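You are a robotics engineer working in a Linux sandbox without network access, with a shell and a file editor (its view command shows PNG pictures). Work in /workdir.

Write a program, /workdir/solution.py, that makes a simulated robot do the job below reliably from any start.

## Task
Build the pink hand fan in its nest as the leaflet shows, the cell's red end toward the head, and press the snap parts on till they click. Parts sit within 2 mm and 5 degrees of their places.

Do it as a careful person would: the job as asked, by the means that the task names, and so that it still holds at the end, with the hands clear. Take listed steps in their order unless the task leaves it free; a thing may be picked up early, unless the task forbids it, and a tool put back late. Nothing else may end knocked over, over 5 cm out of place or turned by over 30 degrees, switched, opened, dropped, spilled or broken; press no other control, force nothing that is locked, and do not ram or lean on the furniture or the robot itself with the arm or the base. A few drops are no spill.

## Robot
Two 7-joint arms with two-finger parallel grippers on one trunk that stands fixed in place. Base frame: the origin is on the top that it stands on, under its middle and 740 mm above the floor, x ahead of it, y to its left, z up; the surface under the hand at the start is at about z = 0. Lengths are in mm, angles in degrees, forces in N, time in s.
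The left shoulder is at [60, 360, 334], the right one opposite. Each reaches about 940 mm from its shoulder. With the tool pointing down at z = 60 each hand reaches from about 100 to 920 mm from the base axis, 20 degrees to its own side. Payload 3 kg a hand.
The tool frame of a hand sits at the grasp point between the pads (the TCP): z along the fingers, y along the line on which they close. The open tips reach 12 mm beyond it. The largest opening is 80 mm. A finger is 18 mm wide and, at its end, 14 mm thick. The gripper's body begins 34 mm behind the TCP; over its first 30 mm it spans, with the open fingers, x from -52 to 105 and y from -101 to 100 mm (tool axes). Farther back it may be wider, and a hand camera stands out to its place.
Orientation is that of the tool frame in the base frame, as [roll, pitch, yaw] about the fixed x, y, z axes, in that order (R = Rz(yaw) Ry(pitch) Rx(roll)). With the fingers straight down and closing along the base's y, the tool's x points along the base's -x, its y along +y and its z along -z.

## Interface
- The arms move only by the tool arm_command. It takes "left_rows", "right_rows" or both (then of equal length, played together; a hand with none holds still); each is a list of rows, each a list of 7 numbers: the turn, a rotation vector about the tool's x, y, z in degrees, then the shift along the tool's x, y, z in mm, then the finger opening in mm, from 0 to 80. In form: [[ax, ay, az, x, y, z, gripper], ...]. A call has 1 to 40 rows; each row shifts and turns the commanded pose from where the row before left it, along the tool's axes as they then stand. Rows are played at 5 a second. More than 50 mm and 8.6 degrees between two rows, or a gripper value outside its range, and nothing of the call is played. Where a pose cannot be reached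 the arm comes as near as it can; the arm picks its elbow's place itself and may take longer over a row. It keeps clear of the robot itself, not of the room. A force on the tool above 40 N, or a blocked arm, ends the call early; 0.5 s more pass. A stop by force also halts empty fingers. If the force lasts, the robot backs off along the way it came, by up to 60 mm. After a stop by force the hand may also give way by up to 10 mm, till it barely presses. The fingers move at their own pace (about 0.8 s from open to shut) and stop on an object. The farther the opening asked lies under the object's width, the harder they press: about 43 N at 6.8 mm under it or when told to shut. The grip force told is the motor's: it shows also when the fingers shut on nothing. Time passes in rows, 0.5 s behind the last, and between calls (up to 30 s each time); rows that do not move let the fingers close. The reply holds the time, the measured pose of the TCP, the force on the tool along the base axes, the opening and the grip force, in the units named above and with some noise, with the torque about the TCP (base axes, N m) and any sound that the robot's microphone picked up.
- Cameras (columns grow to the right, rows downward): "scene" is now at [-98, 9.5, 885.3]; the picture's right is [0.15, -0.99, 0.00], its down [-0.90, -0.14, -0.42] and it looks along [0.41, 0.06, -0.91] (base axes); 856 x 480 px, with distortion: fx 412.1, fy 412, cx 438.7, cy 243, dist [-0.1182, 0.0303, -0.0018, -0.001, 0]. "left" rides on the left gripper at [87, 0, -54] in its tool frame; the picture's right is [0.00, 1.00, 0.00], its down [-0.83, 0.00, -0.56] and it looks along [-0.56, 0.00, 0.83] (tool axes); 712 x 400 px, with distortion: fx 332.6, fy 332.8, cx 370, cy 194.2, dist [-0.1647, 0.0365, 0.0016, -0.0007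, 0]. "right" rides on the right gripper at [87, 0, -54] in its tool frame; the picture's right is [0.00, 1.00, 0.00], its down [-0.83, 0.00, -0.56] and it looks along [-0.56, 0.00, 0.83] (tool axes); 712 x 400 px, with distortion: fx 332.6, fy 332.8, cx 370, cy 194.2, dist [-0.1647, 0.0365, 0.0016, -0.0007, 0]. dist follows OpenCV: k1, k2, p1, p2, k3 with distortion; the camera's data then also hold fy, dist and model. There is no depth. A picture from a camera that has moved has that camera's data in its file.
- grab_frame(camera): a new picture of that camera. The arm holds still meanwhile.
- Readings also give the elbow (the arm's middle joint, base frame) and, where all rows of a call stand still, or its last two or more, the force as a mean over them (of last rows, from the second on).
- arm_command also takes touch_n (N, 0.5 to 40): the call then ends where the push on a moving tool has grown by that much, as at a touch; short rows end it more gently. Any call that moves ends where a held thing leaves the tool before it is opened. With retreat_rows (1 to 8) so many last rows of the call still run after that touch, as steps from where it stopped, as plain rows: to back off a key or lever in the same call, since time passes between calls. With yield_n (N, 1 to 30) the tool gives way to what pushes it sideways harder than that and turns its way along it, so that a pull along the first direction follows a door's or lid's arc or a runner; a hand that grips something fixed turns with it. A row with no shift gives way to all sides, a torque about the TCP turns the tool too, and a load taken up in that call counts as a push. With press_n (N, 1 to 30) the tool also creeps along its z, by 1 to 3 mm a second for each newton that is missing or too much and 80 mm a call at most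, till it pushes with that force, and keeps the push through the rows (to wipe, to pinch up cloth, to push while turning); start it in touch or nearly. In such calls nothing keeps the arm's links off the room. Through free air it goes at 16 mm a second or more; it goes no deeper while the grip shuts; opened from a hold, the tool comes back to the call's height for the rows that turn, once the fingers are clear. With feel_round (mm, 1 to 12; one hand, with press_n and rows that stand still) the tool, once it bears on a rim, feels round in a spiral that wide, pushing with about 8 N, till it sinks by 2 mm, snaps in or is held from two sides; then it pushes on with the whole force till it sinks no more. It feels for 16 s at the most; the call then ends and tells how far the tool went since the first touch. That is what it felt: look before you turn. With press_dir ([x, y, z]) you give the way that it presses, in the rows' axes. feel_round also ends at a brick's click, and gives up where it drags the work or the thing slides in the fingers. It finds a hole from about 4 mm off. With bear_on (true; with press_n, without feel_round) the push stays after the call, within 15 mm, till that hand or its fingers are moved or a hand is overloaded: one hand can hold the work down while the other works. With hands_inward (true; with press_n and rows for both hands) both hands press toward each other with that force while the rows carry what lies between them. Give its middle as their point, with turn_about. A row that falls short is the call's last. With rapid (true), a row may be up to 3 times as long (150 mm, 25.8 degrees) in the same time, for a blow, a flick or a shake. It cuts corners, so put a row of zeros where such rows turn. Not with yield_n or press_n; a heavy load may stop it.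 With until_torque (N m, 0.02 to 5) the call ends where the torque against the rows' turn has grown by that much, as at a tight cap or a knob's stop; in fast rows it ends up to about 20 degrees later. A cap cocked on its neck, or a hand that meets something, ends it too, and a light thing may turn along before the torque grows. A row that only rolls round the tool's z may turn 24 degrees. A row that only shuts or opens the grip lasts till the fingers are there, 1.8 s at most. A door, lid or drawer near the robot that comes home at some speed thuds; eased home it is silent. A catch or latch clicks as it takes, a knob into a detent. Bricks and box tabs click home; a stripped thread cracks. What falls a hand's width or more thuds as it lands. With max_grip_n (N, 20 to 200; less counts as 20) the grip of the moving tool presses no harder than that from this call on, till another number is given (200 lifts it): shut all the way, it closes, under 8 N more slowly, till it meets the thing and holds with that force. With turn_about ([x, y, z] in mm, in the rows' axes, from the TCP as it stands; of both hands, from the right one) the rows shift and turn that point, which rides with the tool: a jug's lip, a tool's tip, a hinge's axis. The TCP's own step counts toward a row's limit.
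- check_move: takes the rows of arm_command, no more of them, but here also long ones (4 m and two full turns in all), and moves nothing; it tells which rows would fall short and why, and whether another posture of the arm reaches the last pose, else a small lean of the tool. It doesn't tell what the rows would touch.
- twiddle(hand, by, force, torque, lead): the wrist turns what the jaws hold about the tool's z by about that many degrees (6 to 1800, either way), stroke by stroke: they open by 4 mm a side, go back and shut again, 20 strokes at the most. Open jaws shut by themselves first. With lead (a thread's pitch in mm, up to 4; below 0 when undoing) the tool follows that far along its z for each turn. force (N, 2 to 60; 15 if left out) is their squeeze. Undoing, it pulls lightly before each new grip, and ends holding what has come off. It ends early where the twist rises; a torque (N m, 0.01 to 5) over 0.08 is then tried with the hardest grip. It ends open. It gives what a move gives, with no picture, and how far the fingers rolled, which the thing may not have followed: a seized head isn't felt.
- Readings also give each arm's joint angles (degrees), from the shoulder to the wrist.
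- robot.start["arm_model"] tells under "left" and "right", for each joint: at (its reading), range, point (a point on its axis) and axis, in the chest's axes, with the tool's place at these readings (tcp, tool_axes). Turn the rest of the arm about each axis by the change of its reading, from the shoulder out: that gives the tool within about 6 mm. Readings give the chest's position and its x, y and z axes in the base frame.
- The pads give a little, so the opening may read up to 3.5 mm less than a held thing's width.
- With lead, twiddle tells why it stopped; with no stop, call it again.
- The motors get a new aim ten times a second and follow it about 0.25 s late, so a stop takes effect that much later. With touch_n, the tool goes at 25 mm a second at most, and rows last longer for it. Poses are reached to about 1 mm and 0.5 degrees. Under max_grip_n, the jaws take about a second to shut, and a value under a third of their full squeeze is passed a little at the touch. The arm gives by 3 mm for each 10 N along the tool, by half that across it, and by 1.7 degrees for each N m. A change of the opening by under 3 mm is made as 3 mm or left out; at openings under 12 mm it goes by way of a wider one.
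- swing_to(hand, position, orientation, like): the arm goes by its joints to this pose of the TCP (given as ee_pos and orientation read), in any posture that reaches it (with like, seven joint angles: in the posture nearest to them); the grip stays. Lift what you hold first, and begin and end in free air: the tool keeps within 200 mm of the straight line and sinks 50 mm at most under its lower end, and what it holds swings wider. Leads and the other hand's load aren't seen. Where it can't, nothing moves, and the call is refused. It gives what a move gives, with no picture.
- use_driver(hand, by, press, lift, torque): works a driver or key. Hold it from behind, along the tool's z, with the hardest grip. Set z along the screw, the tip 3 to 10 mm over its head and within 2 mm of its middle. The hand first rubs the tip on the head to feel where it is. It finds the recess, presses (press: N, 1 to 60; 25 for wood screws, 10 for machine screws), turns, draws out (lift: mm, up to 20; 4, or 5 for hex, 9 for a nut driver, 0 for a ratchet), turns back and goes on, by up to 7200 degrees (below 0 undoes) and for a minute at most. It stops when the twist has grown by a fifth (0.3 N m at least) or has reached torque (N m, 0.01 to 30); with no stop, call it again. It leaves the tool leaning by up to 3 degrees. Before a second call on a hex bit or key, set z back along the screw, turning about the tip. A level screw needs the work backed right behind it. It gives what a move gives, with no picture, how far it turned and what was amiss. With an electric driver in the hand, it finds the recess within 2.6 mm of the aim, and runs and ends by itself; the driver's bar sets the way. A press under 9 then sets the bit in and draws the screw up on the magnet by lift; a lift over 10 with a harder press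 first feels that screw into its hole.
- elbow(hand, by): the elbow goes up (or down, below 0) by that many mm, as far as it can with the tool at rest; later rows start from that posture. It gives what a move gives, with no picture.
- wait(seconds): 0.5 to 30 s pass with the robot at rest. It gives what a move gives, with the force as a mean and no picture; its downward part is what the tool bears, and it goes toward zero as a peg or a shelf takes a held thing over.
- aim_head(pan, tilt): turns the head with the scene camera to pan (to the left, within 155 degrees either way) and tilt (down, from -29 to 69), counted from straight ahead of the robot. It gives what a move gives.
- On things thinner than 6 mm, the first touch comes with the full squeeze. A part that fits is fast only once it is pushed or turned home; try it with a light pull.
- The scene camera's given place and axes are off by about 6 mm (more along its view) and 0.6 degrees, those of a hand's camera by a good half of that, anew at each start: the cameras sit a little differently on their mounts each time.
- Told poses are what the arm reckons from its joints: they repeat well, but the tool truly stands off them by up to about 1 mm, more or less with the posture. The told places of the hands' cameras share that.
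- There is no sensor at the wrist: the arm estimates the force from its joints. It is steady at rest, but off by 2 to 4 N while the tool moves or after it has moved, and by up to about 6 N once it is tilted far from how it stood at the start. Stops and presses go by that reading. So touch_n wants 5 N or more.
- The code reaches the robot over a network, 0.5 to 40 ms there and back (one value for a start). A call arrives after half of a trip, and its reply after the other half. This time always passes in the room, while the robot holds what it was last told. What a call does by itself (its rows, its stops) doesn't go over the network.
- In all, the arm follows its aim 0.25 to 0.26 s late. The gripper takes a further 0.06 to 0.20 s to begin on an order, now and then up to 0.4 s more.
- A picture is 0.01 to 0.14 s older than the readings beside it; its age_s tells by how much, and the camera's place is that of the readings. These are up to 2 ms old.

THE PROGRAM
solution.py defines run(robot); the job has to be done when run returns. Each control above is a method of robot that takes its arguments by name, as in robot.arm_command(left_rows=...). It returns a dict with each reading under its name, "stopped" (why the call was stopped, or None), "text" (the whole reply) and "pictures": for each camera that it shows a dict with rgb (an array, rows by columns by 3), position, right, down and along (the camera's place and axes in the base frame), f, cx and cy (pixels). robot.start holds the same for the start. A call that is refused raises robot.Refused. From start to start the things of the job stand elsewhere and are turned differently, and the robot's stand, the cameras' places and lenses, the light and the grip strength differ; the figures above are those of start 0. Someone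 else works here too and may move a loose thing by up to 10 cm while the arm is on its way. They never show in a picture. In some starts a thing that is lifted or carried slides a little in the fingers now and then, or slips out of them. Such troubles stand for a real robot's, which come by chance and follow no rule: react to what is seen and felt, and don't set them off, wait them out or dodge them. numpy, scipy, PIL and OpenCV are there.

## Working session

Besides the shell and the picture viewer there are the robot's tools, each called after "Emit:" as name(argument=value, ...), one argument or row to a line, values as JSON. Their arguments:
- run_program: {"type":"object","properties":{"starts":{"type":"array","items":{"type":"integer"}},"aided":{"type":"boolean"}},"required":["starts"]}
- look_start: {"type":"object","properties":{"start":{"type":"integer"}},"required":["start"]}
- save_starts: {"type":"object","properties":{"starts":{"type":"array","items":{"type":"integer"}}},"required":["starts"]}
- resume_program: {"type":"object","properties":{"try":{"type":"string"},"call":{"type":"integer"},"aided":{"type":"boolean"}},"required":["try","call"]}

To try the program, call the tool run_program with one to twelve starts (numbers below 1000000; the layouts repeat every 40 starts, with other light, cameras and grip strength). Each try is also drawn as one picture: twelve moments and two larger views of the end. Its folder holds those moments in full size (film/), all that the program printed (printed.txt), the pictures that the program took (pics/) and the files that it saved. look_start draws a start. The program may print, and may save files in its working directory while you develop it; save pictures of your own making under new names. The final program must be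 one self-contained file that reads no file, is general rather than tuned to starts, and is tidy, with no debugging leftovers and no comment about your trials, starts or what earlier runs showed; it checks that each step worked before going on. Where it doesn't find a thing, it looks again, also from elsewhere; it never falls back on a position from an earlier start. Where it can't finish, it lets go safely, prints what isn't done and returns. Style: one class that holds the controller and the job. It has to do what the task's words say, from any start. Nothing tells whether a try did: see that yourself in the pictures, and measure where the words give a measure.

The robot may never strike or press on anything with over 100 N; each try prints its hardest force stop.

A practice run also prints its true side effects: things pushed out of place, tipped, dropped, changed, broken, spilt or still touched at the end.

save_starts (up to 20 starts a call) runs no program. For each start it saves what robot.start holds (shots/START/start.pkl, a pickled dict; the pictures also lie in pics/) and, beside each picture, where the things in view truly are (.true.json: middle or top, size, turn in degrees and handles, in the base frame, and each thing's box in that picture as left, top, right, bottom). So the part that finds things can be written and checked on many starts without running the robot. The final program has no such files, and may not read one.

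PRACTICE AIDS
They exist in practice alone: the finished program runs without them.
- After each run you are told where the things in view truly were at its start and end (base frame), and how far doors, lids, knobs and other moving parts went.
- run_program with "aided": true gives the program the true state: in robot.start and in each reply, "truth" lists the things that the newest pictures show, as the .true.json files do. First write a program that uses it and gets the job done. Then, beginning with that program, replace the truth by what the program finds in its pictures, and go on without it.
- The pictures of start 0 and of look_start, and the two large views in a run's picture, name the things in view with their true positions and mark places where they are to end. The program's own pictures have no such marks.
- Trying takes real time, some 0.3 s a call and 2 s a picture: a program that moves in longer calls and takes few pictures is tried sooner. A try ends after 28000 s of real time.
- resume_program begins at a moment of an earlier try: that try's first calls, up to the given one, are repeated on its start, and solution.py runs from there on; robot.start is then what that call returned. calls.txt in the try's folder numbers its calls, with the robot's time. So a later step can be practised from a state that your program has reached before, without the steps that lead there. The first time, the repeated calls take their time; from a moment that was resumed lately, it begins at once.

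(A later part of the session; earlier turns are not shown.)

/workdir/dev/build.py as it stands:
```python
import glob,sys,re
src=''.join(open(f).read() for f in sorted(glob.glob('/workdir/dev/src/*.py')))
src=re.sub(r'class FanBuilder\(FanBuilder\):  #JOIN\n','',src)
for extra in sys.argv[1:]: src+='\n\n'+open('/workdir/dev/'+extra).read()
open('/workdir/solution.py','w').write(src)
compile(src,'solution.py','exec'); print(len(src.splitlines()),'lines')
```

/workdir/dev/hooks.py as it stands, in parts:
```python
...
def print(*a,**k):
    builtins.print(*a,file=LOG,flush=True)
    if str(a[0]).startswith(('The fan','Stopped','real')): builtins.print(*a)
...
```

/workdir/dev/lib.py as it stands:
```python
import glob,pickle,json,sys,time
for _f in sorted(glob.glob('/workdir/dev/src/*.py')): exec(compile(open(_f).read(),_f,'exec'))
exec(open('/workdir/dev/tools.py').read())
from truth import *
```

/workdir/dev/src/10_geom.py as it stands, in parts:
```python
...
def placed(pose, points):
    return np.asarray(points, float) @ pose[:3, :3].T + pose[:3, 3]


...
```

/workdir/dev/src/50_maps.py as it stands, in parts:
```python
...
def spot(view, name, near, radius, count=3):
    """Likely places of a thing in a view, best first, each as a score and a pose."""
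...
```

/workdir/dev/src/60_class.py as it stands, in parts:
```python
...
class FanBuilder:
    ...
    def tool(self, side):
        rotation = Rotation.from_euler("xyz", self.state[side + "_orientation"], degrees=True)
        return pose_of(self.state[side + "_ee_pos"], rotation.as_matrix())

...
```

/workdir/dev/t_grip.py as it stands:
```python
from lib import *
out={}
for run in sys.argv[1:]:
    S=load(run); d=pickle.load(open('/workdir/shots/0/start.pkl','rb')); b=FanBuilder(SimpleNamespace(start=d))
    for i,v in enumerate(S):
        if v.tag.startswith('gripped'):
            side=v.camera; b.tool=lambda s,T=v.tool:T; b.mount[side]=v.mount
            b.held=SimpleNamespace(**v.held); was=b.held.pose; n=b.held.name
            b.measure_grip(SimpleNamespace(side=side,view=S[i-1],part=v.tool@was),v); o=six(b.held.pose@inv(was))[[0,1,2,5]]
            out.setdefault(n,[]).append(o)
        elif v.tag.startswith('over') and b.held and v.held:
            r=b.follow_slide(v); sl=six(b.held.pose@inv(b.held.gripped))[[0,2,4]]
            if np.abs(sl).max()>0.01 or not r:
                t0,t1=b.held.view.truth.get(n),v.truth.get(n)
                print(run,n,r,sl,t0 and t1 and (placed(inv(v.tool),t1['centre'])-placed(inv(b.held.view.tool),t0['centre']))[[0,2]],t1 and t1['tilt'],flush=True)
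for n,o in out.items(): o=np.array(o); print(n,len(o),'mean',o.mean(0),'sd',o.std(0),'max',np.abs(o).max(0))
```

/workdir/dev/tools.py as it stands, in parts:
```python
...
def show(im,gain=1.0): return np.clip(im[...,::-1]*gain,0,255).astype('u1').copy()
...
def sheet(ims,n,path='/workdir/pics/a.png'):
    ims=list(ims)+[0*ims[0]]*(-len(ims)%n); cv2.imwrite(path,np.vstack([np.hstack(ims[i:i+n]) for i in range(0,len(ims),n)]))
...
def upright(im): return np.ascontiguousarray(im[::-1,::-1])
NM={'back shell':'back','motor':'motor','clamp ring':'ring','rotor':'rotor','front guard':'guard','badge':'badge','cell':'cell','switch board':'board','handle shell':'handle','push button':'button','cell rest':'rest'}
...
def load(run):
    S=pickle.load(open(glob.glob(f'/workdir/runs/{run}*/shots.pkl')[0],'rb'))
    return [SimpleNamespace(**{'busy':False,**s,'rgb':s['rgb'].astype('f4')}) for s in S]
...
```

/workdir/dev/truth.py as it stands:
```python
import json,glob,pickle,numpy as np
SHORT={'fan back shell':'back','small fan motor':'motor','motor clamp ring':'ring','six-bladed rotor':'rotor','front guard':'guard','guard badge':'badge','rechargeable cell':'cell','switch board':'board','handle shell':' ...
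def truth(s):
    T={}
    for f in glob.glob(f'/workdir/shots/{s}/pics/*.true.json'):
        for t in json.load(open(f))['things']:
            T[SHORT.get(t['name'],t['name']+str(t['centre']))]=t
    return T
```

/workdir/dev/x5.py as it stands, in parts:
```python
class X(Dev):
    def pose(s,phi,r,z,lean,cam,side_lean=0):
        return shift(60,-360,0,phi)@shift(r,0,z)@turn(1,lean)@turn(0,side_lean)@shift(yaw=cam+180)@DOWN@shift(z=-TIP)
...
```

```bash
cd /workdir; dev/tl 022 49 "===== rotor" 26 200; cd dev; python - <<'E'
from lib import *
S=load('022_start49'); V=[v for v in S if 'rotor' in v.tag and v.tag.split()[0] in('gripped','over')]
print([v.tag for v in V])
ims=[cv2.resize(upright(show(v.rgb))[0:300,170:510],None,fx=2,fy=2,interpolation=cv2.INTER_CUBIC) for v in V[:2]]
sheet(ims,2)
E
```

```text
===== rotor 151 216.4
 grip rotor ('right', 16, 'direct', 40, -68, 0, '', [9, 20, 0, 138, 0, 22, 77]) 0.4
 fit rotor [ 550.21 -281.54    0.01] 52 tilt 0 0.82 166
 grip rotor ('right', 19, 'direct', 40, -48, 0, '', [10, 20, -1, 138, 1, 22, 57]) 0.2
 gripped [ 0.18 -0.02 -0.38 -0.03] ('TRUE', [0.7, 0.3, 13.9], 0, 41)
 take True 165 24.3 41.1
 slide False [ 0.  0. -0.] [0.19 0.19 0.19 0.2 ] ('TRUE', [-0.1, 0.5, 16.5], 0, 34)
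 slide False [ 0.  0. -0.] [0.19 0.19 0.2  0.2 ] ('TRUE', [-0.1, 0.5, 16.6], 0, 34)
 slide False [ 0.  0. -0.] [0.19 0.19 0.2  0.2 ] ('TRUE', [-0.0, 0.4, 16.6], 0, 34)
 insert False ([413.0, 31.0, 84.0], [77.0, 91.0], 144.0, 0)
 handy? rotor [413. -95.] 90 ('right', 14, np.True_)
 lower 3.4 [[0.3, -0.3, 0.2], [0.3, -0.3, 0.2], [-0.2, 0.0, 11.4]] [ 0.6 -0.1  2.4] 179
 aside rotor True [412.62 -94.9   89.95]
 grip rotor ('right', 10, 'direct', 40, -10, 0, '', [37, 15, 0, 148, 0, 17, 47]) 0.6
 fit rotor [413.32 -95.15   0.  ] 23 tilt 0 0.8 161
 grip rotor ('right', 13, 'direct', 40, -17, 0, '', [38, 15, -1, 148, 1, 17, 53]) 0.6
 gripped [ 0.19  0.02 -0.16  0.18] ('TRUE', [0.3, 0.4, 13.6], 0, 40)
 take True 194 24.3 40.8
 slide True [0. 0. 0.] [0.64 0.64 0.64 0.64] ('TRUE', [0.3, -0.6, 13.5], 0, 40)
 fan [-0.02 -0.08  0.23 -0.03] [0.41 0.11 0.26]
 lower 0.8 [[0.2, -0.5, 0.3], [0.3, -0.1, -0.3], [0.0, 0.5, 3.8]] [-0.5  1.   1.2] 202
 press True 0.8/3 0.8/7 0.6/8 0.7/14 0.6/16 0.6/18 0.6/21 0.5/23 -0.5/24 -0.5/6 [0.23 0.82]
 insert True ([413.0, 30.0, 37.0], [30.0, 44.0], 150.0, 0)
===== front guard 214 291.7
 grip front guard ('left', 73, 'direct', 43, 0, 0, '', [-3, 8, 3, 155, -1, 17, 1]) 0.8
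 fit front guard [466.74 360.9    0.01] 0 tilt 0 0.91 270
['gripped rotor', 'over rotor', 'over rotor', 'over rotor', 'gripped rotor', 'over rotor']
```

View /workdir/pics/a.png

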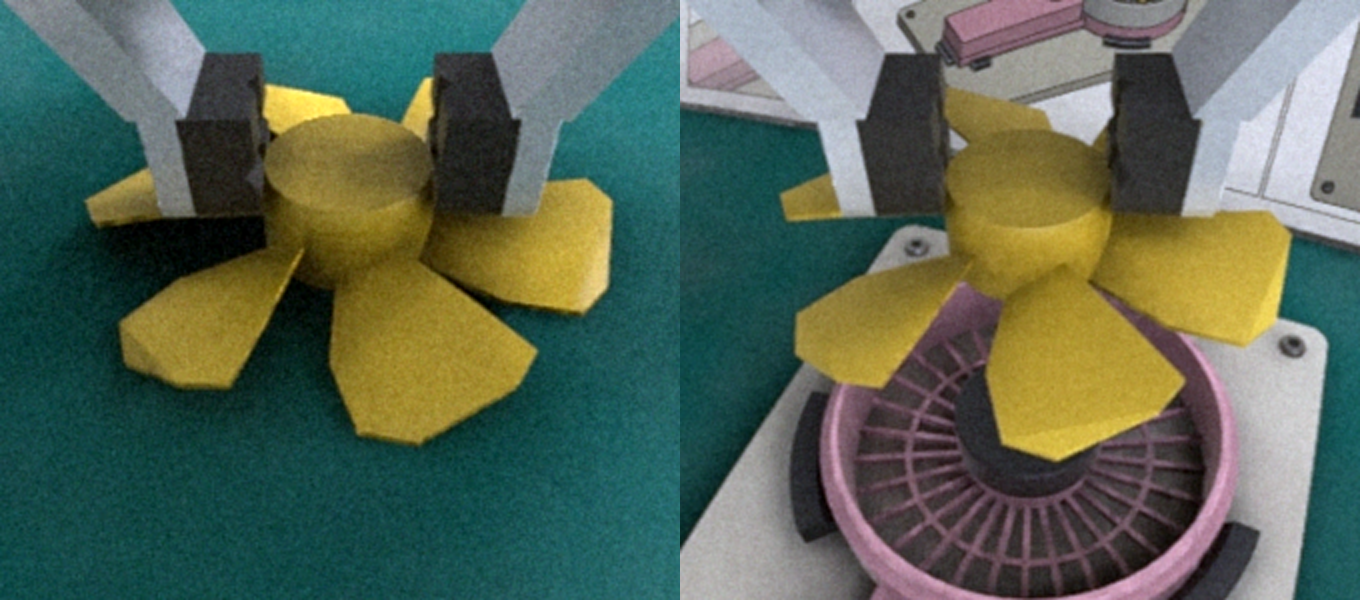

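```bash
cd /workdir; python dev/build.py hooks.py && python -c "import ast;ast.parse(open('solution.py').read())" && wc -l solution.py
```

```text
1614 lines
1614 solution.py
```

Emit:
run_program(
  starts=[55,56,58,59,62,63,64,66,67,69,70,72],
  aided=true,
)

```text
start 55: the program ran to its end; ended at 556 s after 433 calls; force stops 1, the hardest at 48 N; side effects: none; picture: runs/024_start55/film.png
truly, at the start (base frame, mm): fan back shell middle [354.0, 202.0, 10.0], turned -72.0 degrees; small fan motor middle [177.0, -11.0, 13.0], turned -102.0 degrees; switch board middle [474.0, -227.0, 10.0], turned 118.0 degrees; motor clamp ring middle [498.0, -296.0, 5.0], turned 95.0 degrees; six-bladed rotor middle [127.0, -233.0, 7.0], turned 5.0 degrees; front guard middle [590.0, 398.0, 16.0], turned -133.0 degrees; guard badge middle [359.0, -223.0, 5.0], turned -113.0 degrees; rechargeable cell middle [410.0, 44.0, 19.0], turned 96.0 degrees; handle shell middle [375.0, 362.0, 9.0], turned -180.0 degrees; push button middle [452.0, -114.0, 5.0], turned -137.0 degrees; hand fan leaflet middle [607.0, 40.0, 133.0], turned -86.0 degrees; unfinished fan middle [381.0, -463.0, 34.0], turned -93.0 degrees; unfinished fan middle [466.0, -547.0, 34.0], turned -87.0 degrees; cell rest middle [288.0, -135.0, 9.0], turned -90.0 degrees
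truly, at the end (base frame, mm): fan back shell middle [354.0, 30.0, 20.0], turned -90.0 degrees; switch board middle [342.0, 30.0, 34.0], turned -92.0 degrees; six-bladed rotor middle [413.0, 29.0, 37.0], turned 146.0 degrees; front guard middle [414.0, 29.0, 40.0], turned -173.0 degrees; guard badge middle [414.0, 29.0, 53.0], turned -93.0 degrees; rechargeable cell middle [288.0, 30.0, 24.0], turned -90.0 degrees; handle shell middle [305.0, 30.0, 29.0], turned -90.0 degrees; push button middle [346.0, 30.0, 43.0], turned -116.0 degrees
The fan is built.
real 686 cpu 71

start 56: the program ran to its end; ended at 518 s after 419 calls; force stops 0; side effects: none; picture: runs/024_start56/film.png
truly, at the start (base frame, mm): fan back shell middle [362.0, 55.0, 10.0], turned -96.0 degrees; small fan motor middle [311.0, -335.0, 13.0], turned -90.0 degrees; switch board middle [200.0, -8.0, 10.0], turned 129.0 degrees; motor clamp ring middle [92.0, -185.0, 5.0], turned -179.0 degrees; six-bladed rotor middle [361.0, -415.0, 7.0], turned -96.0 degrees; front guard middle [432.0, 252.0, 16.0], turned -131.0 degrees; guard badge middle [487.0, -323.0, 5.0], turned -94.0 degrees; rechargeable cell middle [423.0, -217.0, 9.0], turned -126.0 degrees; handle shell middle [188.0, 200.0, 9.0], turned -168.0 degrees; push button middle [180.0, -89.0, 5.0], turned -146.0 degrees; hand fan leaflet middle [627.0, -70.0, 133.0], turned -90.0 degrees; cell rest middle [288.0, -235.0, 9.0], turned -90.0 degrees; unfinished fan middle [381.0, -563.0, 34.0], turned -93.0 degrees; unfinished fan middle [466.0, -647.0, 34.0], turned -87.0 degrees
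truly, at the end (base frame, mm): fan back shell middle [354.0, -70.0, 20.0], turned -90.0 degrees; switch board middle [342.0, -70.0, 34.0], turned -90.0 degrees; motor clamp ring middle [414.0, -70.0, 24.0], turned -53.0 degrees; six-bladed rotor middle [414.0, -69.0, 37.0], turned 149.0 degrees; front guard middle [414.0, -70.0, 40.0], turned -111.0 degrees; guard badge middle [414.0, -70.0, 53.0], turned -101.0 degrees; handle shell middle [305.0, -70.0, 29.0], turned -90.0 degrees; push button middle [346.0, -70.0, 43.0], turned -66.0 degrees
The fan is built.
real 637 cpu 55

start 58: the program ran to its end; ended at 535 s after 420 calls; force stops 1, the hardest at 40 N; side effects: none; picture: runs/024_start58/film.png
truly, at the start (base frame, mm): fan back shell middle [513.0, 301.0, 10.0], turned 26.0 degrees; small fan motor middle [415.0, -170.0, 13.0], turned -100.0 degrees; switch board middle [310.0, -355.0, 10.0], turned -134.0 degrees; six-bladed rotor middle [499.0, -385.0, 7.0], turned 152.0 degrees; front guard middle [315.0, 312.0, 16.0], turned -98.0 degrees; guard badge middle [424.0, -279.0, 5.0], turned 8.0 degrees; rechargeable cell middle [322.0, -446.0, 9.0], turned -16.0 degrees; handle shell middle [155.0, -123.0, 9.0], turned -170.0 degrees; push button middle [410.0, -392.0, 5.0], turned 124.0 degrees; hand fan leaflet middle [627.0, -70.0, 133.0], turned -90.0 degrees; unfinished fan middle [381.0, -563.0, 34.0], turned -93.0 degrees; unfinished fan middle [466.0, -647.0, 34.0], turned -87.0 degrees; unfinished fan middle [291.0, -649.0, 34.0], turned -85.0 degrees; cell rest middle [288.0, -235.0, 9.0], turned -90.0 degrees; unfinished fan middle [466.0, -728.0, 34.0], turned -92.0 degrees; unfinished fan middle [291.0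, -722.0, 34.0], turned -94.0 degrees
truly, at the end (base frame, mm): fan back shell middle [354.0, -70.0, 20.0], turned -90.0 degrees; six-bladed rotor middle [414.0, -70.0, 37.0], turned -149.0 degrees; front guard middle [414.0, -70.0, 40.0], turned -137.0 degrees; guard badge middle [414.0, -70.0, 53.0], turned 29.0 degrees; rechargeable cell middle [288.0, -70.0, 25.0], turned -90.0 degrees; handle shell middle [305.0, -70.0, 29.0], turned -90.0 degrees; push button middle [346.0, -69.0, 43.0], turned 124.0 degrees
The fan is built.
real 682 cpu 69

start 59: the program ran to its end; ended at 552 s after 450 calls; force stops 0; side effects: none; picture: runs/024_start59/film.png
truly, at the start (base frame, mm): fan back shell middle [356.0, 191.0, 10.0], turned -90.0 degrees; small fan motor middle [196.0, 54.0, 13.0], turned 171.0 degrees; switch board middle [387.0, -139.0, 13.0], turned -71.0 degrees; motor clamp ring middle [244.0, -352.0, 5.0], turned 130.0 degrees; six-bladed rotor middle [433.0, -346.0, 7.0], turned 17.0 degrees; front guard middle [604.0, 365.0, 16.0], turned -96.0 degrees; guard badge middle [227.0, -164.0, 5.0], turned -111.0 degrees; rechargeable cell middle [262.0, -21.0, 19.0], turned -140.0 degrees; handle shell middle [420.0, 353.0, 9.0], turned 22.0 degrees; push button middle [466.0, -183.0, 5.0], turned 17.0 degrees; hand fan leaflet middle [598.0, -32.0, 133.0], turned -89.0 degrees; unfinished fan middle [381.0, -463.0, 34.0], turned -93.0 degrees; unfinished fan middle [466.0, -547.0, 34.0], turned -87.0 degrees; cell rest middle [327.0, -116.0, 9.0], turned -91.0 degrees; unfinished fan middle [291.0, -549.0, 34.0], turned -85.0 degrees; unfinished fan middle [466.0, -628.0, 34.0], turned -92.0 degrees
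truly, at the end (base frame, mm): fan back shell middle [353.0, 30.0, 20.0], turned -90.0 degrees; six-bladed rotor middle [413.0, 30.0, 37.0], turned 31.0 degrees; front guard middle [413.0, 30.0, 40.0], turned -97.0 degrees; guard badge middle [413.0, 30.0, 53.0], turned -71.0 degrees; rechargeable cell middle [287.0, 30.0, 25.0], turned -90.0 degrees; handle shell middle [304.0, 30.0, 29.0], turned -90.0 degrees; push button middle [345.0, 30.0, 43.0], turned -27.0 degrees
The fan is built.
real 666 cpu 62

start 62: the program ran to its end; ended at 517 s after 401 calls; force stops 0; side effects: none; picture: runs/024_start62/film.png
truly, at the start (base frame, mm): fan back shell middle [379.0, 176.0, 10.0], turned -84.0 degrees; small fan motor middle [194.0, -5.0, 13.0], turned 111.0 degrees; switch board middle [341.0, -333.0, 10.0], turned 46.0 degrees; motor clamp ring middle [156.0, -156.0, 5.0], turned 75.0 degrees; six-bladed rotor middle [474.0, -228.0, 7.0], turned -79.0 degrees; front guard middle [241.0, 363.0, 16.0], turned -143.0 degrees; guard badge middle [298.0, -341.0, 5.0], turned 56.0 degrees; rechargeable cell middle [426.0, -112.0, 9.0], turned 109.0 degrees; handle shell middle [176.0, 179.0, 9.0], turned -7.0 degrees; push button middle [296.0, -64.0, 5.0], turned 166.0 degrees; hand fan leaflet middle [617.0, 68.0, 133.0], turned -89.0 degrees; unfinished fan middle [466.0, -547.0, 34.0], turned -87.0 degrees; unfinished fan middle [381.0, -463.0, 34.0], turned -93.0 degrees; unfinished fan middle [466.0, -628.0, 34.0], turned -92.0 degrees; unfinished fan middle [291.0, -549.0, 34.0], turned -85.0 degrees; unfinished fan middle [291.0, -622.0, 34.0], turned -94.0 degrees
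truly, at the end (base frame, mm): fan back shell middle [353.0, 30.0, 20.0], turned -90.0 degrees; switch board middle [340.0, 30.0, 34.0], turned -90.0 degrees; six-bladed rotor middle [413.0, 30.0, 37.0], turned -87.0 degrees; front guard middle [413.0, 30.0, 40.0], turned 77.0 degrees; guard badge middle [413.0, 30.0, 53.0], turned 76.0 degrees; rechargeable cell middle [287.0, 30.0, 24.0], turned -90.0 degrees; handle shell middle [304.0, 30.0, 29.0], turned -90.0 degrees; push button middle [344.0, 30.0, 43.0], turned 86.0 degrees
The fan is built.
real 632 cpu 58

start 63: the program ran to its end; ended at 530 s after 436 calls; force stops 0; side effects: none; picture: runs/024_start63/film.png
truly, at the start (base frame, mm): fan back shell middle [343.0, 254.0, 10.0], turned -79.0 degrees; small fan motor middle [414.0, -82.0, 13.0], turned -99.0 degrees; switch board middle [241.0, -218.0, 20.0], turned -56.0 degrees; motor clamp ring middle [445.0, -195.0, 5.0], turned -29.0 degrees; six-bladed rotor middle [583.0, -264.0, 7.0], turned 99.0 degrees; front guard middle [453.0, 451.0, 16.0], turned 21.0 degrees; guard badge middle [245.0, -203.0, 5.0], turned 89.0 degrees; rechargeable cell middle [166.0, -64.0, 9.0], turned 141.0 degrees; handle shell middle [259.0, 397.0, 9.0], turned 0.0 degrees; push button middle [141.0, -145.0, 5.0], turned -125.0 degrees; hand fan leaflet middle [595.0, 46.0, 133.0], turned -91.0 degrees; unfinished fan middle [381.0, -413.0, 34.0], turned -93.0 degrees; unfinished fan middle [466.0, -498.0, 34.0], turned -87.0 degrees; cell rest middle [288.0, -85.0, 9.0], turned -90.0 degrees
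truly, at the end (base frame, mm): fan back shell middle [353.0, 79.0, 20.0], turned -90.0 degrees; switch board middle [342.0, 80.0, 34.0], turned -90.0 degrees; motor clamp ring middle [413.0, 79.0, 24.0], turned -29.0 degrees; six-bladed rotor middle [414.0, 79.0, 37.0], turned 90.0 degrees; front guard middle [413.0, 79.0, 40.0], turned 5.0 degrees; guard badge middle [413.0, 79.0, 53.0], turned 133.0 degrees; handle shell middle [305.0, 79.0, 29.0], turned -90.0 degrees; push button middle [346.0, 80.0, 43.0], turned -45.0 degrees
The fan is built.
real 656 cpu 66

start 64: the program ran to its end; ended at 575 s after 443 calls; force stops 0; side effects: none; picture: runs/024_start64/film.png
truly, at the start (base frame, mm): fan back shell middle [299.0, 273.0, 10.0], turned -83.0 degrees; small fan motor middle [166.0, -115.0, 13.0], turned 106.0 degrees; switch board middle [308.0, -251.0, 10.0], turned 131.0 degrees; motor clamp ring middle [115.0, 44.0, 5.0], turned -153.0 degrees; six-bladed rotor middle [422.0, -45.0, 7.0], turned 117.0 degrees; front guard middle [491.0, 475.0, 16.0], turned -93.0 degrees; guard badge middle [217.0, -257.0, 5.0], turned -108.0 degrees; rechargeable cell middle [199.0, 80.0, 9.0], turned -178.0 degrees; handle shell middle [300.0, 497.0, 9.0], turned 139.0 degrees; push button middle [426.0, -222.0, 5.0], turned 144.0 degrees; hand fan leaflet middle [623.0, 116.0, 133.0], turned -90.0 degrees; cell rest middle [288.0, -35.0, 9.0], turned -90.0 degrees; unfinished fan middle [381.0, -363.0, 34.0], turned -93.0 degrees; unfinished fan middle [466.0, -447.0, 34.0], turned -87.0 degrees; unfinished fan middle [291.0, -449.0, 34.0], turned -85.0 degrees
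truly, at the end (base frame, mm): fan back shell middle [354.0, 129.0, 20.0], turned -90.0 degrees; six-bladed rotor middle [414.0, 129.0, 37.0], turned 149.0 degrees; front guard middle [414.0, 129.0, 40.0], turned -117.0 degrees; guard badge middle [414.0, 129.0, 53.0], turned -8.0 degrees; rechargeable cell middle [288.0, 129.0, 24.0], turned -90.0 degrees; handle shell middle [305.0, 129.0, 29.0], turned -90.0 degrees; push button middle [346.0, 129.0, 43.0], turned 124.0 degrees
The fan is built.
real 687 cpu 68

start 66: the program ran to its end; ended at 564 s after 442 calls; force stops 0; side effects: none; picture: runs/024_start66/film.png
truly, at the start (base frame, mm): fan back shell middle [368.0, 74.0, 10.0], turned -88.0 degrees; small fan motor middle [381.0, -231.0, 13.0], turned 59.0 degrees; switch board middle [468.0, -272.0, 10.0], turned 148.0 degrees; motor clamp ring middle [568.0, -427.0, 5.0], turned 113.0 degrees; six-bladed rotor middle [468.0, -375.0, 7.0], turned -160.0 degrees; front guard middle [492.0, 293.0, 16.0], turned 173.0 degrees; guard badge middle [307.0, -420.0, 5.0], turned 56.0 degrees; rechargeable cell middle [198.0, -106.0, 14.0], turned -93.0 degrees; handle shell middle [198.0, 221.0, 9.0], turned -95.0 degrees; push button middle [196.0, -147.0, 5.0], turned -30.0 degrees; hand fan leaflet middle [617.0, -2.0, 133.0], turned -88.0 degrees; unfinished fan middle [381.0, -563.0, 34.0], turned -93.0 degrees; cell rest middle [288.0, -235.0, 9.0], turned -90.0 degrees; unfinished fan middle [466.0, -647.0, 34.0], turned -87.0 degrees; unfinished fan middle [291.0, -649.0, 34.0], turned -85.0 degrees
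truly, at the end (base frame, mm): fan back shell middle [354.0, -69.0, 20.0], turned -90.0 degrees; switch board middle [342.0, -69.0, 34.0], turned -90.0 degrees; motor clamp ring middle [414.0, -69.0, 24.0], turned 153.0 degrees; six-bladed rotor middle [413.0, -69.0, 37.0], turned -89.0 degrees; front guard middle [414.0, -69.0, 40.0], turned -167.0 degrees; guard badge middle [414.0, -69.0, 53.0], turned -144.0 degrees; handle shell middle [305.0, -69.0, 29.0], turned -90.0 degrees; push button middle [346.0, -69.0, 43.0], turned 90.0 degrees
The fan is built.
real 707 cpu 69

start 67: the program ran to its end; ended at 1042 s after 571 calls; force stops 2, the hardest at 50 N; side effects: none; picture: runs/024_start67/film.png
truly, at the start (base frame, mm): fan back shell middle [336.0, 606.0, 10.0], turned 82.0 degrees; small fan motor middle [170.0, 468.0, 13.0], turned -98.0 degrees; switch board middle [262.0, 237.0, 14.0], turned 73.0 degrees; motor clamp ring middle [355.0, 16.0, 5.0], turned -71.0 degrees; six-bladed rotor middle [556.0, 118.0, 7.0], turned -12.0 degrees; front guard middle [508.0, 817.0, 16.0], turned 53.0 degrees; guard badge middle [166.0, 140.0, 5.0], turned 108.0 degrees; rechargeable cell middle [339.0, 379.0, 19.0], turned -176.0 degrees; handle shell middle [156.0, 691.0, 9.0], turned -168.0 degrees; push button middle [347.0, 247.0, 5.0], turned -170.0 degrees; unfinished fan middle [381.0, -63.0, 34.0], turned -93.0 degrees; unfinished fan middle [466.0, -147.0, 34.0], turned -87.0 degrees; hand fan leaflet middle [627.0, 430.0, 133.0], turned -90.0 degrees; unfinished fan middle [466.0, -228.0, 34.0], turned -92.0 degrees; unfinished fan middle [291.0, -149.0, 34.0], turned -85.0 degrees
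truly, at the end (base frame, mm): fan back shell middle [353.0, 429.0, 20.0], turned -90.0 degrees; switch board middle [392.0, 230.0, 10.0], turned 90.0 degrees; six-bladed rotor middle [414.0, 429.0, 37.0], turned 33.0 degrees; front guard middle [413.0, 429.0, 40.0], turned 13.0 degrees; guard badge middle [413.0, 429.0, 53.0], turned 28.0 degrees; rechargeable cell middle [438.0, 280.0, 9.0], turned -46.0 degrees; push button middle [347.0, 247.0, 5.0], turned -170.0 degrees
Stopped: the cell would not go into its place. Not fitted: cell, switch board, handle shell, push button.
real 1551 cpu 689

start 69: the program ran to its end; ended at 623 s after 500 calls; force stops 0; side effects: none; picture: runs/024_start69/film.png
truly, at the start (base frame, mm): fan back shell middle [229.0, 160.0, 10.0], turned -94.0 degrees; small fan motor middle [397.0, 159.0, 13.0], turned 178.0 degrees; switch board middle [336.0, 3.0, 20.0], turned 32.0 degrees; motor clamp ring middle [398.0, -193.0, 5.0], turned -58.0 degrees; six-bladed rotor middle [341.0, -349.0, 7.0], turned 11.0 degrees; front guard middle [485.0, 328.0, 16.0], turned 160.0 degrees; guard badge middle [158.0, -221.0, 5.0], turned -22.0 degrees; rechargeable cell middle [435.0, -7.0, 19.0], turned -24.0 degrees; handle shell middle [302.0, 306.0, 9.0], turned -19.0 degrees; push button middle [212.0, -284.0, 5.0], turned 18.0 degrees; hand fan leaflet middle [627.0, 30.0, 133.0], turned -90.0 degrees; unfinished fan middle [381.0, -463.0, 34.0], turned -93.0 degrees; unfinished fan middle [466.0, -548.0, 34.0], turned -87.0 degrees; unfinished fan middle [466.0, -628.0, 34.0], turned -92.0 degrees; cell rest middle [288.0, -135.0, 9.0], turned -90.0 degrees; unfinished fan middle [291.0, -549.0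, 34.0], turned -85.0 degrees
truly, at the end (base frame, mm): fan back shell middle [354.0, 30.0, 20.0], turned -90.0 degrees; switch board middle [342.0, 29.0, 34.0], turned -90.0 degrees; motor clamp ring middle [414.0, 29.0, 24.0], turned -38.0 degrees; six-bladed rotor middle [414.0, 30.0, 37.0], turned 32.0 degrees; front guard middle [414.0, 29.0, 40.0], turned 160.0 degrees; guard badge middle [414.0, 29.0, 53.0], turned 53.0 degrees; handle shell middle [305.0, 30.0, 29.0], turned -90.0 degrees; push button middle [346.0, 29.0, 43.0], turned 138.0 degrees
The fan is built.
real 759 cpu 78

start 70: the program ran to its end; ended at 372 s after 201 calls; force stops 0; side effects: none; picture: runs/024_start70/film.png
truly, at the start (base frame, mm): fan back shell middle [313.0, 295.0, 10.0], turned -90.0 degrees; switch board middle [267.0, -243.0, 10.0], turned -28.0 degrees; motor clamp ring middle [367.0, -191.0, 5.0], turned 55.0 degrees; six-bladed rotor middle [219.0, -269.0, 7.0], turned -67.0 degrees; front guard middle [320.0, 547.0, 16.0], turned 104.0 degrees; guard badge middle [154.0, 39.0, 5.0], turned -160.0 degrees; rechargeable cell middle [453.0, 3.0, 9.0], turned 148.0 degrees; handle shell middle [290.0, 402.0, 9.0], turned -75.0 degrees; push button middle [431.0, -67.0, 5.0], turned -94.0 degrees; hand fan leaflet middle [617.0, 89.0, 133.0], turned -88.0 degrees; unfinished fan middle [381.0, -363.0, 34.0], turned -93.0 degrees; unfinished fan middle [466.0, -447.0, 34.0], turned -87.0 degrees; cell rest middle [288.0, -35.0, 9.0], turned -90.0 degrees
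truly, at the end (base frame, mm): fan back shell middle [353.0, 131.0, 20.0], turned -90.0 degrees; switch board middle [267.0, -243.0, 10.0], turned -28.0 degrees; motor clamp ring middle [367.0, -191.0, 5.0], turned 55.0 degrees; six-bladed rotor middle [219.0, -269.0, 7.0], turned -67.0 degrees; front guard middle [320.0, 547.0, 16.0], turned 104.0 degrees; guard badge middle [154.0, 39.0, 5.0], turned -160.0 degrees; rechargeable cell middle [417.0, 2.0, 9.0], turned 135.0 degrees; handle shell middle [290.0, 402.0, 9.0], turned -75.0 degrees; push button middle [431.0, -67.0, 5.0], turned -94.0 degrees
Stopped: the motor was not found or can't be reached. Not fitted: motor, clamp ring, rotor, front guard, badge, cell, switch board, handle shell, push button.
real 432 cpu 80

start 72: the program ran to its end; ended at 671 s after 510 calls; force stops 0; side effects: none; picture: runs/024_start72/film.png
truly, at the start (base frame, mm): fan back shell middle [364.0, 175.0, 10.0], turned -174.0 degrees; small fan motor middle [259.0, 164.0, 13.0], turned -64.0 degrees; switch board middle [323.0, -295.0, 10.0], turned 0.0 degrees; motor clamp ring middle [12.0, -80.0, 5.0], turned -75.0 degrees; six-bladed rotor middle [381.0, -409.0, 7.0], turned 151.0 degrees; front guard middle [372.0, 383.0, 16.0], turned 127.0 degrees; guard badge middle [397.0, -130.0, 5.0], turned -131.0 degrees; rechargeable cell middle [266.0, -370.0, 9.0], turned -106.0 degrees; handle shell middle [232.0, 328.0, 9.0], turned -154.0 degrees; push button middle [245.0, -297.0, 5.0], turned 176.0 degrees; hand fan leaflet middle [550.0, 39.0, 133.0], turned -91.0 degrees; unfinished fan middle [331.0, -513.0, 34.0], turned -93.0 degrees; unfinished fan middle [416.0, -597.0, 34.0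], turned -87.0 degrees; cell rest middle [238.0, -185.0, 9.0], turned -90.0 degrees; unfinished fan middle [241.0, -599.0, 34.0], turned -85.0 degrees
truly, at the end (base frame, mm): fan back shell middle [304.0, -21.0, 20.0], turned -90.0 degrees; switch board middle [292.0, -21.0, 34.0], turned -91.0 degrees; motor clamp ring middle [364.0, -21.0, 24.0], turned -35.0 degrees; six-bladed rotor middle [363.0, -21.0, 37.0], turned 30.0 degrees; front guard middle [364.0, -21.0, 40.0], turned -93.0 degrees; guard badge middle [364.0, -21.0, 53.0], turned -161.0 degrees; handle shell middle [255.0, -21.0, 29.0], turned -90.0 degrees; push button middle [296.0, -21.0, 43.0], turned -165.0 degrees
The fan is built.
real 784 cpu 87
```

```bash
cd /workdir; cut -c1-190 runs/024_start70/log.txt | head -70; dev/tl 024 67 "===== cell" 45 190
```

```text
  swing left [287. 121.  92.] [  51.   -2.   -5.  168.   -1.   14. -193.] [ 12.  -0. -12.  -0.  -1.   0.   1.] None
calib left [ 86.09   1.63 -54.66 -27.17 -26.6   86.87] [413.04 130.12   0.02] [0.94 1.   1.17] 34.4
calib right [ 85.85  -1.46 -54.34 -26.35 -26.82  87.37] [413.44 130.71  -0.04] [0.93 1.   1.18] 61.3
survey 38 shell(371,295) guard(321,547) rotor(219,-269) badge(153,41) shell(291,403) rest(289,-35) ring(369,-191) button(431,-67) cell(455,5) board(269,-239)
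 handy? cell [455.   5.] -120 None
--- move aside cell {}
 grip cell ('left', 171, 'aside', 80, -30, 12, '', [50, 22, -7, 140, -1, 7, 15]) 2.5
 fit cell [453.19   2.88  -0.  ] -122 tilt 0 0.91 100
 grip cell ('left', 124, 'aside', 80, -32, 12, '', [50, 22, -7, 140, -1, 6, 13]) 2.0
 take True 49 63.8 35.9
 handy? cell [413.   6.] -135 ('left', 83, np.True_)
 lower 0.0 [[0.5, -0.2, 0.1], [0.5, -0.3, 0.0], [-0.3, 0.0, 8.0]] [-1.2 -0.1 -0.2] 55
 aside cell True [ 412.98    5.76 -135.  ]
--- move aside switch board {'only_if_askew': True}
 grip switch board ('left', 114, 'aside', 21, -107, 0, '', [69, 37, 1, 107, -1, 36, -35]) 0.1
 fit switch board [ 268.91 -239.01   -0.  ] 62 tilt 0 0.76 50
 grip switch board ('left', 93, 'aside', 21, -118, 0, '', [70, 37, 1, 107, -1, 36, -47]) 0.1
===== back shell 62 110.3
 grip back shell ('right', 133, 'direct', 49.3, 0, 0, '', [70, 47, -1, 90, 1, 44, 69]) 0.1
 fit back shell [374.28 295.88   0.03] 0 tilt 0 0.77 111
 grip back shell ('right', 56, 'direct', 49.3, 0, 0, '', [69, 47, 0, 89, 0, 44, 69]) 0.2
 gripped [ 0.16  0.   -0.23  0.1 ] ('TRUE', [-5.2, -0.6, 3.9], 0, 0)
 take True 78 33.3 36.0
 slide True [ 0. -0. -0.] [0.78 0.78 0.78 0.78] ('TRUE', [-5.7, -0.2, 3.3], 0, 0)
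 fan [ 0.12  0.01  0.11 -0.1 ] [0. 0. 0.]
 lower -0.2 [[-0.2, -0.5, 0.3], [-0.1, -0.1, 0.6], [0.2, 0.3, 2.8]] [ 0.6 -0.7  5.9] 86
 press False -0.2/9 -0.3/10 -0.4/15 -0.4/4 [-0.04  0.17]
 insert True ([353.0, 131.0, 20.0], [10.0, 30.0], -90.0, 0)
===== motor 92 148.5
 search motor
survey 95 guard(321,547) rotor(219,-269) badge(153,39) shell(291,403) rest(287,-35) ring(369,-191) button(431,-67) cell(417,3) board(269,-239)
 search -> True
 grip motor ('left', 551, 'aside', 39, -14, 28, '', [73, 14, 3, 147, 40, 40, 27]) 4.9
 unsure motor False
 search motor
survey 113 guard(321,547) rotor(219,-267) badge(153,39) shell(291,403) rest(287,-35) ring(369,-191) button(431,-67) cell(417,3) board(269,-239)
 search -> True
 grip motor ('left', 551, 'aside', 39, -14, 28, '', [73, 14, 3, 147, 40, 40, 27]) 4.8
 unsure motor False
 search motor
survey 132 guard(321,547) rotor(219,-267) badge(153,39) shell(291,403) rest(287,-35) ring(367,-191) button(431,-67) cell(417,3) board(269,-239)
 search -> True
 grip motor None 2.1
 fit motor [ 376.32 -534.34   16.53] -1 tilt 38 0.28 41
 fit motor [ 358.66 -544.45   -0.91] 1 tilt 16 0.17 27
 unsure motor False
 search motor
survey 161 guard(321,547) rotor(219,-269) badge(153,39) shell(293,405) rest(287,-35) ring(369,-191) button(431,-67) cell(417,3) board(269,-239)
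survey 196 guard(321,547) rotor(219,-267) badge(153,39) shell(293,405) rest(287,-35) ring(369,-191) button(431,-67) cell(417,3) board(269,-239)
 search -> False
Stopped: the motor was not found or can't be reached. Not fitted: motor, clamp ring, rotor, front guard, badge, cell, switch board, handle shell, push button.
real 432 cpu 80
===== cell 355 569.2
 grip cell ('left', 462, 'aside', 33, 45, 0, '', [9, 9, -2, 159, 1, 12, 51]) 0.1
 fit cell [433.26 307.87   0.  ] 45 tilt 0 0.82 90
 grip cell ('left', 446, 'aside', 33, 45, 0, '', [7, 9, 1, 159, 0, 12, 53]) 0.1
 take True 367 16.6 28.2
 handy? cell [438. 280.] 45 ('left', 403, False)
 handy? cell [413. 305.] 45 ('left', 408, False)
 handy? cell [463. 280.] 0 ('left', 409, False)
 handy? cell [463. 255.] 0 ('left', 410, False)
 handy? cell [438. 305.] -45 ('left', 415, False)
 handy? cell [463. 230.] 45 ('left', 424, False)
 handy? cell [463. 230.] 0 ('left', 411, False)
 handy? cell [463. 205.] 45 ('left', 410, False)
 handy? cell [463. 205.] 0 ('left', 410, False)
 handy? cell [438. 180.] 0 ('left', 410, False)
 handy? cell [463. 180.] 45 ('left', 409, False)
 handy? cell [463. 180.] 0 ('left', 412, False)
 handy? cell [488. 180.] 0 ('left', 412, False)
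 handy? cell [488. 180.] 45 ('left', 412, False)
 handy? cell [413. 155.] 0 ('left', 410, False)
 handy? cell [388. 155.] 0 ('left', 409, False)
 handy? cell [363. 155.] 0 ('left', 409, False)
 handy? cell [388. 155.] 45 ('left', 409, False)
 handy? cell [488. 155.] 45 ('left', 413, False)
 handy? cell [363. 155.] 45 ('left', 410, False)
 handy? cell [388. 130.] 0 ('left', 408, False)
 handy? cell [363. 130.] 0 ('left', 407, False)
 handy? cell [388. 130.] 45 ('left', 412, False)
 handy? cell [363. 130.] 45 ('left', 412, False)
 handy? cell [488. 130.] 0 ('left', 414, False)
 handy? cell [363. 105.] 0 ('left', 409, False)
 handy? cell [338. 105.] 0 ('left', 408, False)
 handy? cell [488. 105.] 0 ('left', 414, False)
 handy? cell [388.  80.] 0 ('left', 411, False)
 handy? cell [363. 105.] 45 ('left', 412, False)
 handy? cell [363.  80.] 0 ('left', 409, False)
 handy? cell [338.  80.] 0 ('left', 408, False)
 handy? cell [313. 105.] 0 ('left', 410, False)
 handy? cell [413. 555.] 90 ('left', 410, False)
 handy? cell [488.  80.] 0 ('left', 415, False)
 handy? cell [313.  80.] 0 ('left', 409, False)
 handy? cell [388. 555.] 90 ('left', 409, False)
 handy? cell [363. 555.] 90 ('left', 411, False)
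 handy? cell [313.  80.] -45 ('left', 414, False)
 handy? cell [313.  80.] 45 ('left', 413, False)
```

View /workdir/runs/024_start70/film.png

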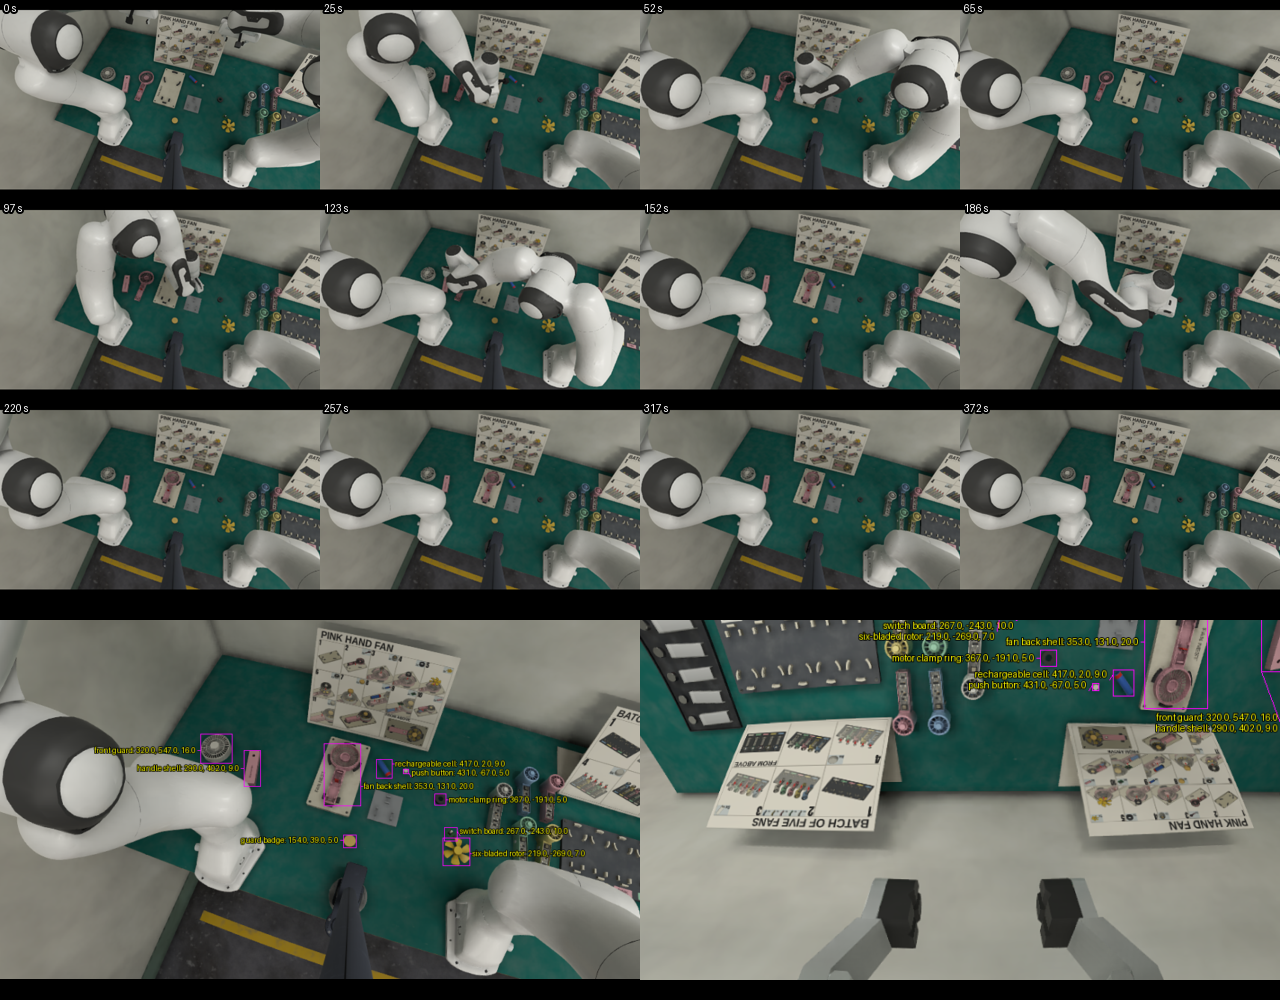

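```bash
cd /workdir/dev; python - <<'E'
from lib import *
import os
for s in sorted(int(d) for d in os.listdir('/workdir/shots')):
    T=truth(s); miss=[k for k in NM.values() if k not in T and k!='rest']
    if miss: print(s,s%40,miss,[ (k,[truth(o)[k]['centre'] for o in (s%40,s%40+40) if os.path.exists(f'/workdir/shots/{o}') and k in truth(o)]) for k in miss])
S=load('024_start70')
for i,v in enumerate(S):
    if 'motor' in v.truth: print(i,v.tag,v.camera,v.truth['motor']['centre']); break
print([(i,v.camera[0],placed(v.pose,(0,0,v.pose[2,3]/-v.pose[2,2]))[:2].round().tolist()) for i,v in enumerate(S) if i>15 and v.camera!='scene'])
E
```

```text
2 2 ['button'] [('button', [])]
4 4 ['button'] [('button', [])]
6 6 ['cell'] [('cell', [])]
18 18 ['ring'] [('ring', [])]
27 27 ['motor', 'handle'] [('motor', [[170.0, 468.0, 13.0]]), ('handle', [[156.0, 691.0, 9.0]])]
30 30 ['motor'] [('motor', [])]
36 36 ['button'] [('button', [])]
58 18 ['ring'] [('ring', [])]
70 30 ['motor'] [('motor', [])]
1 nest left [80.0, -14.0, 13.0]
[(17, 'l', [284.0, 526.0]), (18, 'r', [475.0, -23.0]), (19, 'l', [81.0, -22.0]), (20, 'l', [78.0, -10.0]), (22, 'l', [285.0, 527.0]), (23, 'r', [475.0, -22.0]), (24, 'l', [81.0, -23.0]), (25, 'l', [78.0, -9.0]), (27, 'l', [285.0, 527.0]), (28, 'r', [476.0, -22.0]), (29, 'l', [81.0, -23.0]), (30, 'l', [475.0, 283.0]), (31, 'r', [472.0, -273.0]), (32, 'r', [284.0, -266.0]), (33, 'r', [357.0, -511.0]), (35, 'l', [285.0, 526.0]), (36, 'r', [475.0, -21.0]), (37, 'l', [81.0, -24.0]), (38, 'l', [475.0, 284.0]), (39, 'r', [471.0, -272.0]), (40, 'r', [285.0, -266.0]), (41, 'l', [282.0, 277.0]), (42, 'l', [286.0, -15.0]), (43, 'l', [476.0, 535.0])]
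```

```bash
cd /workdir/dev; python - <<'E'
from lib import *
S=load('024_start70')
sheet([upright(show(S[i].rgb)) for i in (19,20)],2)
for i in (19,20):
    v=S[i]; print(v.places.get('motor'),[(round(s,2),p[:2,3]) for s,p in spot(v,'motor',(80,-14,0),130,3)],v.tool[:3,3],v.tool[:3,2],v.pose[:3,3])
E
```

```text
None [(np.float32(0.87), array([ 80., -14.])), (np.float32(0.36), array([148.,  36.])), (np.float32(0.34), array([158.,  44.]))] [165.1 -18.8 193.8] [ 0.  0. -1.] [251.19 -20.53 248.46]
[[  1.    -0.     0.    81.34]
 [  0.     1.     0.   -13.07]
 [  0.     0.     1.    -0.07]
 [  0.     0.     0.     1.  ]] [(np.float32(0.21), array([144.,  48.])), (np.float32(0.17), array([130.,  12.])), (np.float32(0.14), array([122., -60.]))] [109.7 -19.9  63.4] [-0.46  0.11 -0.88] [ 61.17  -6.38 152.07]
```

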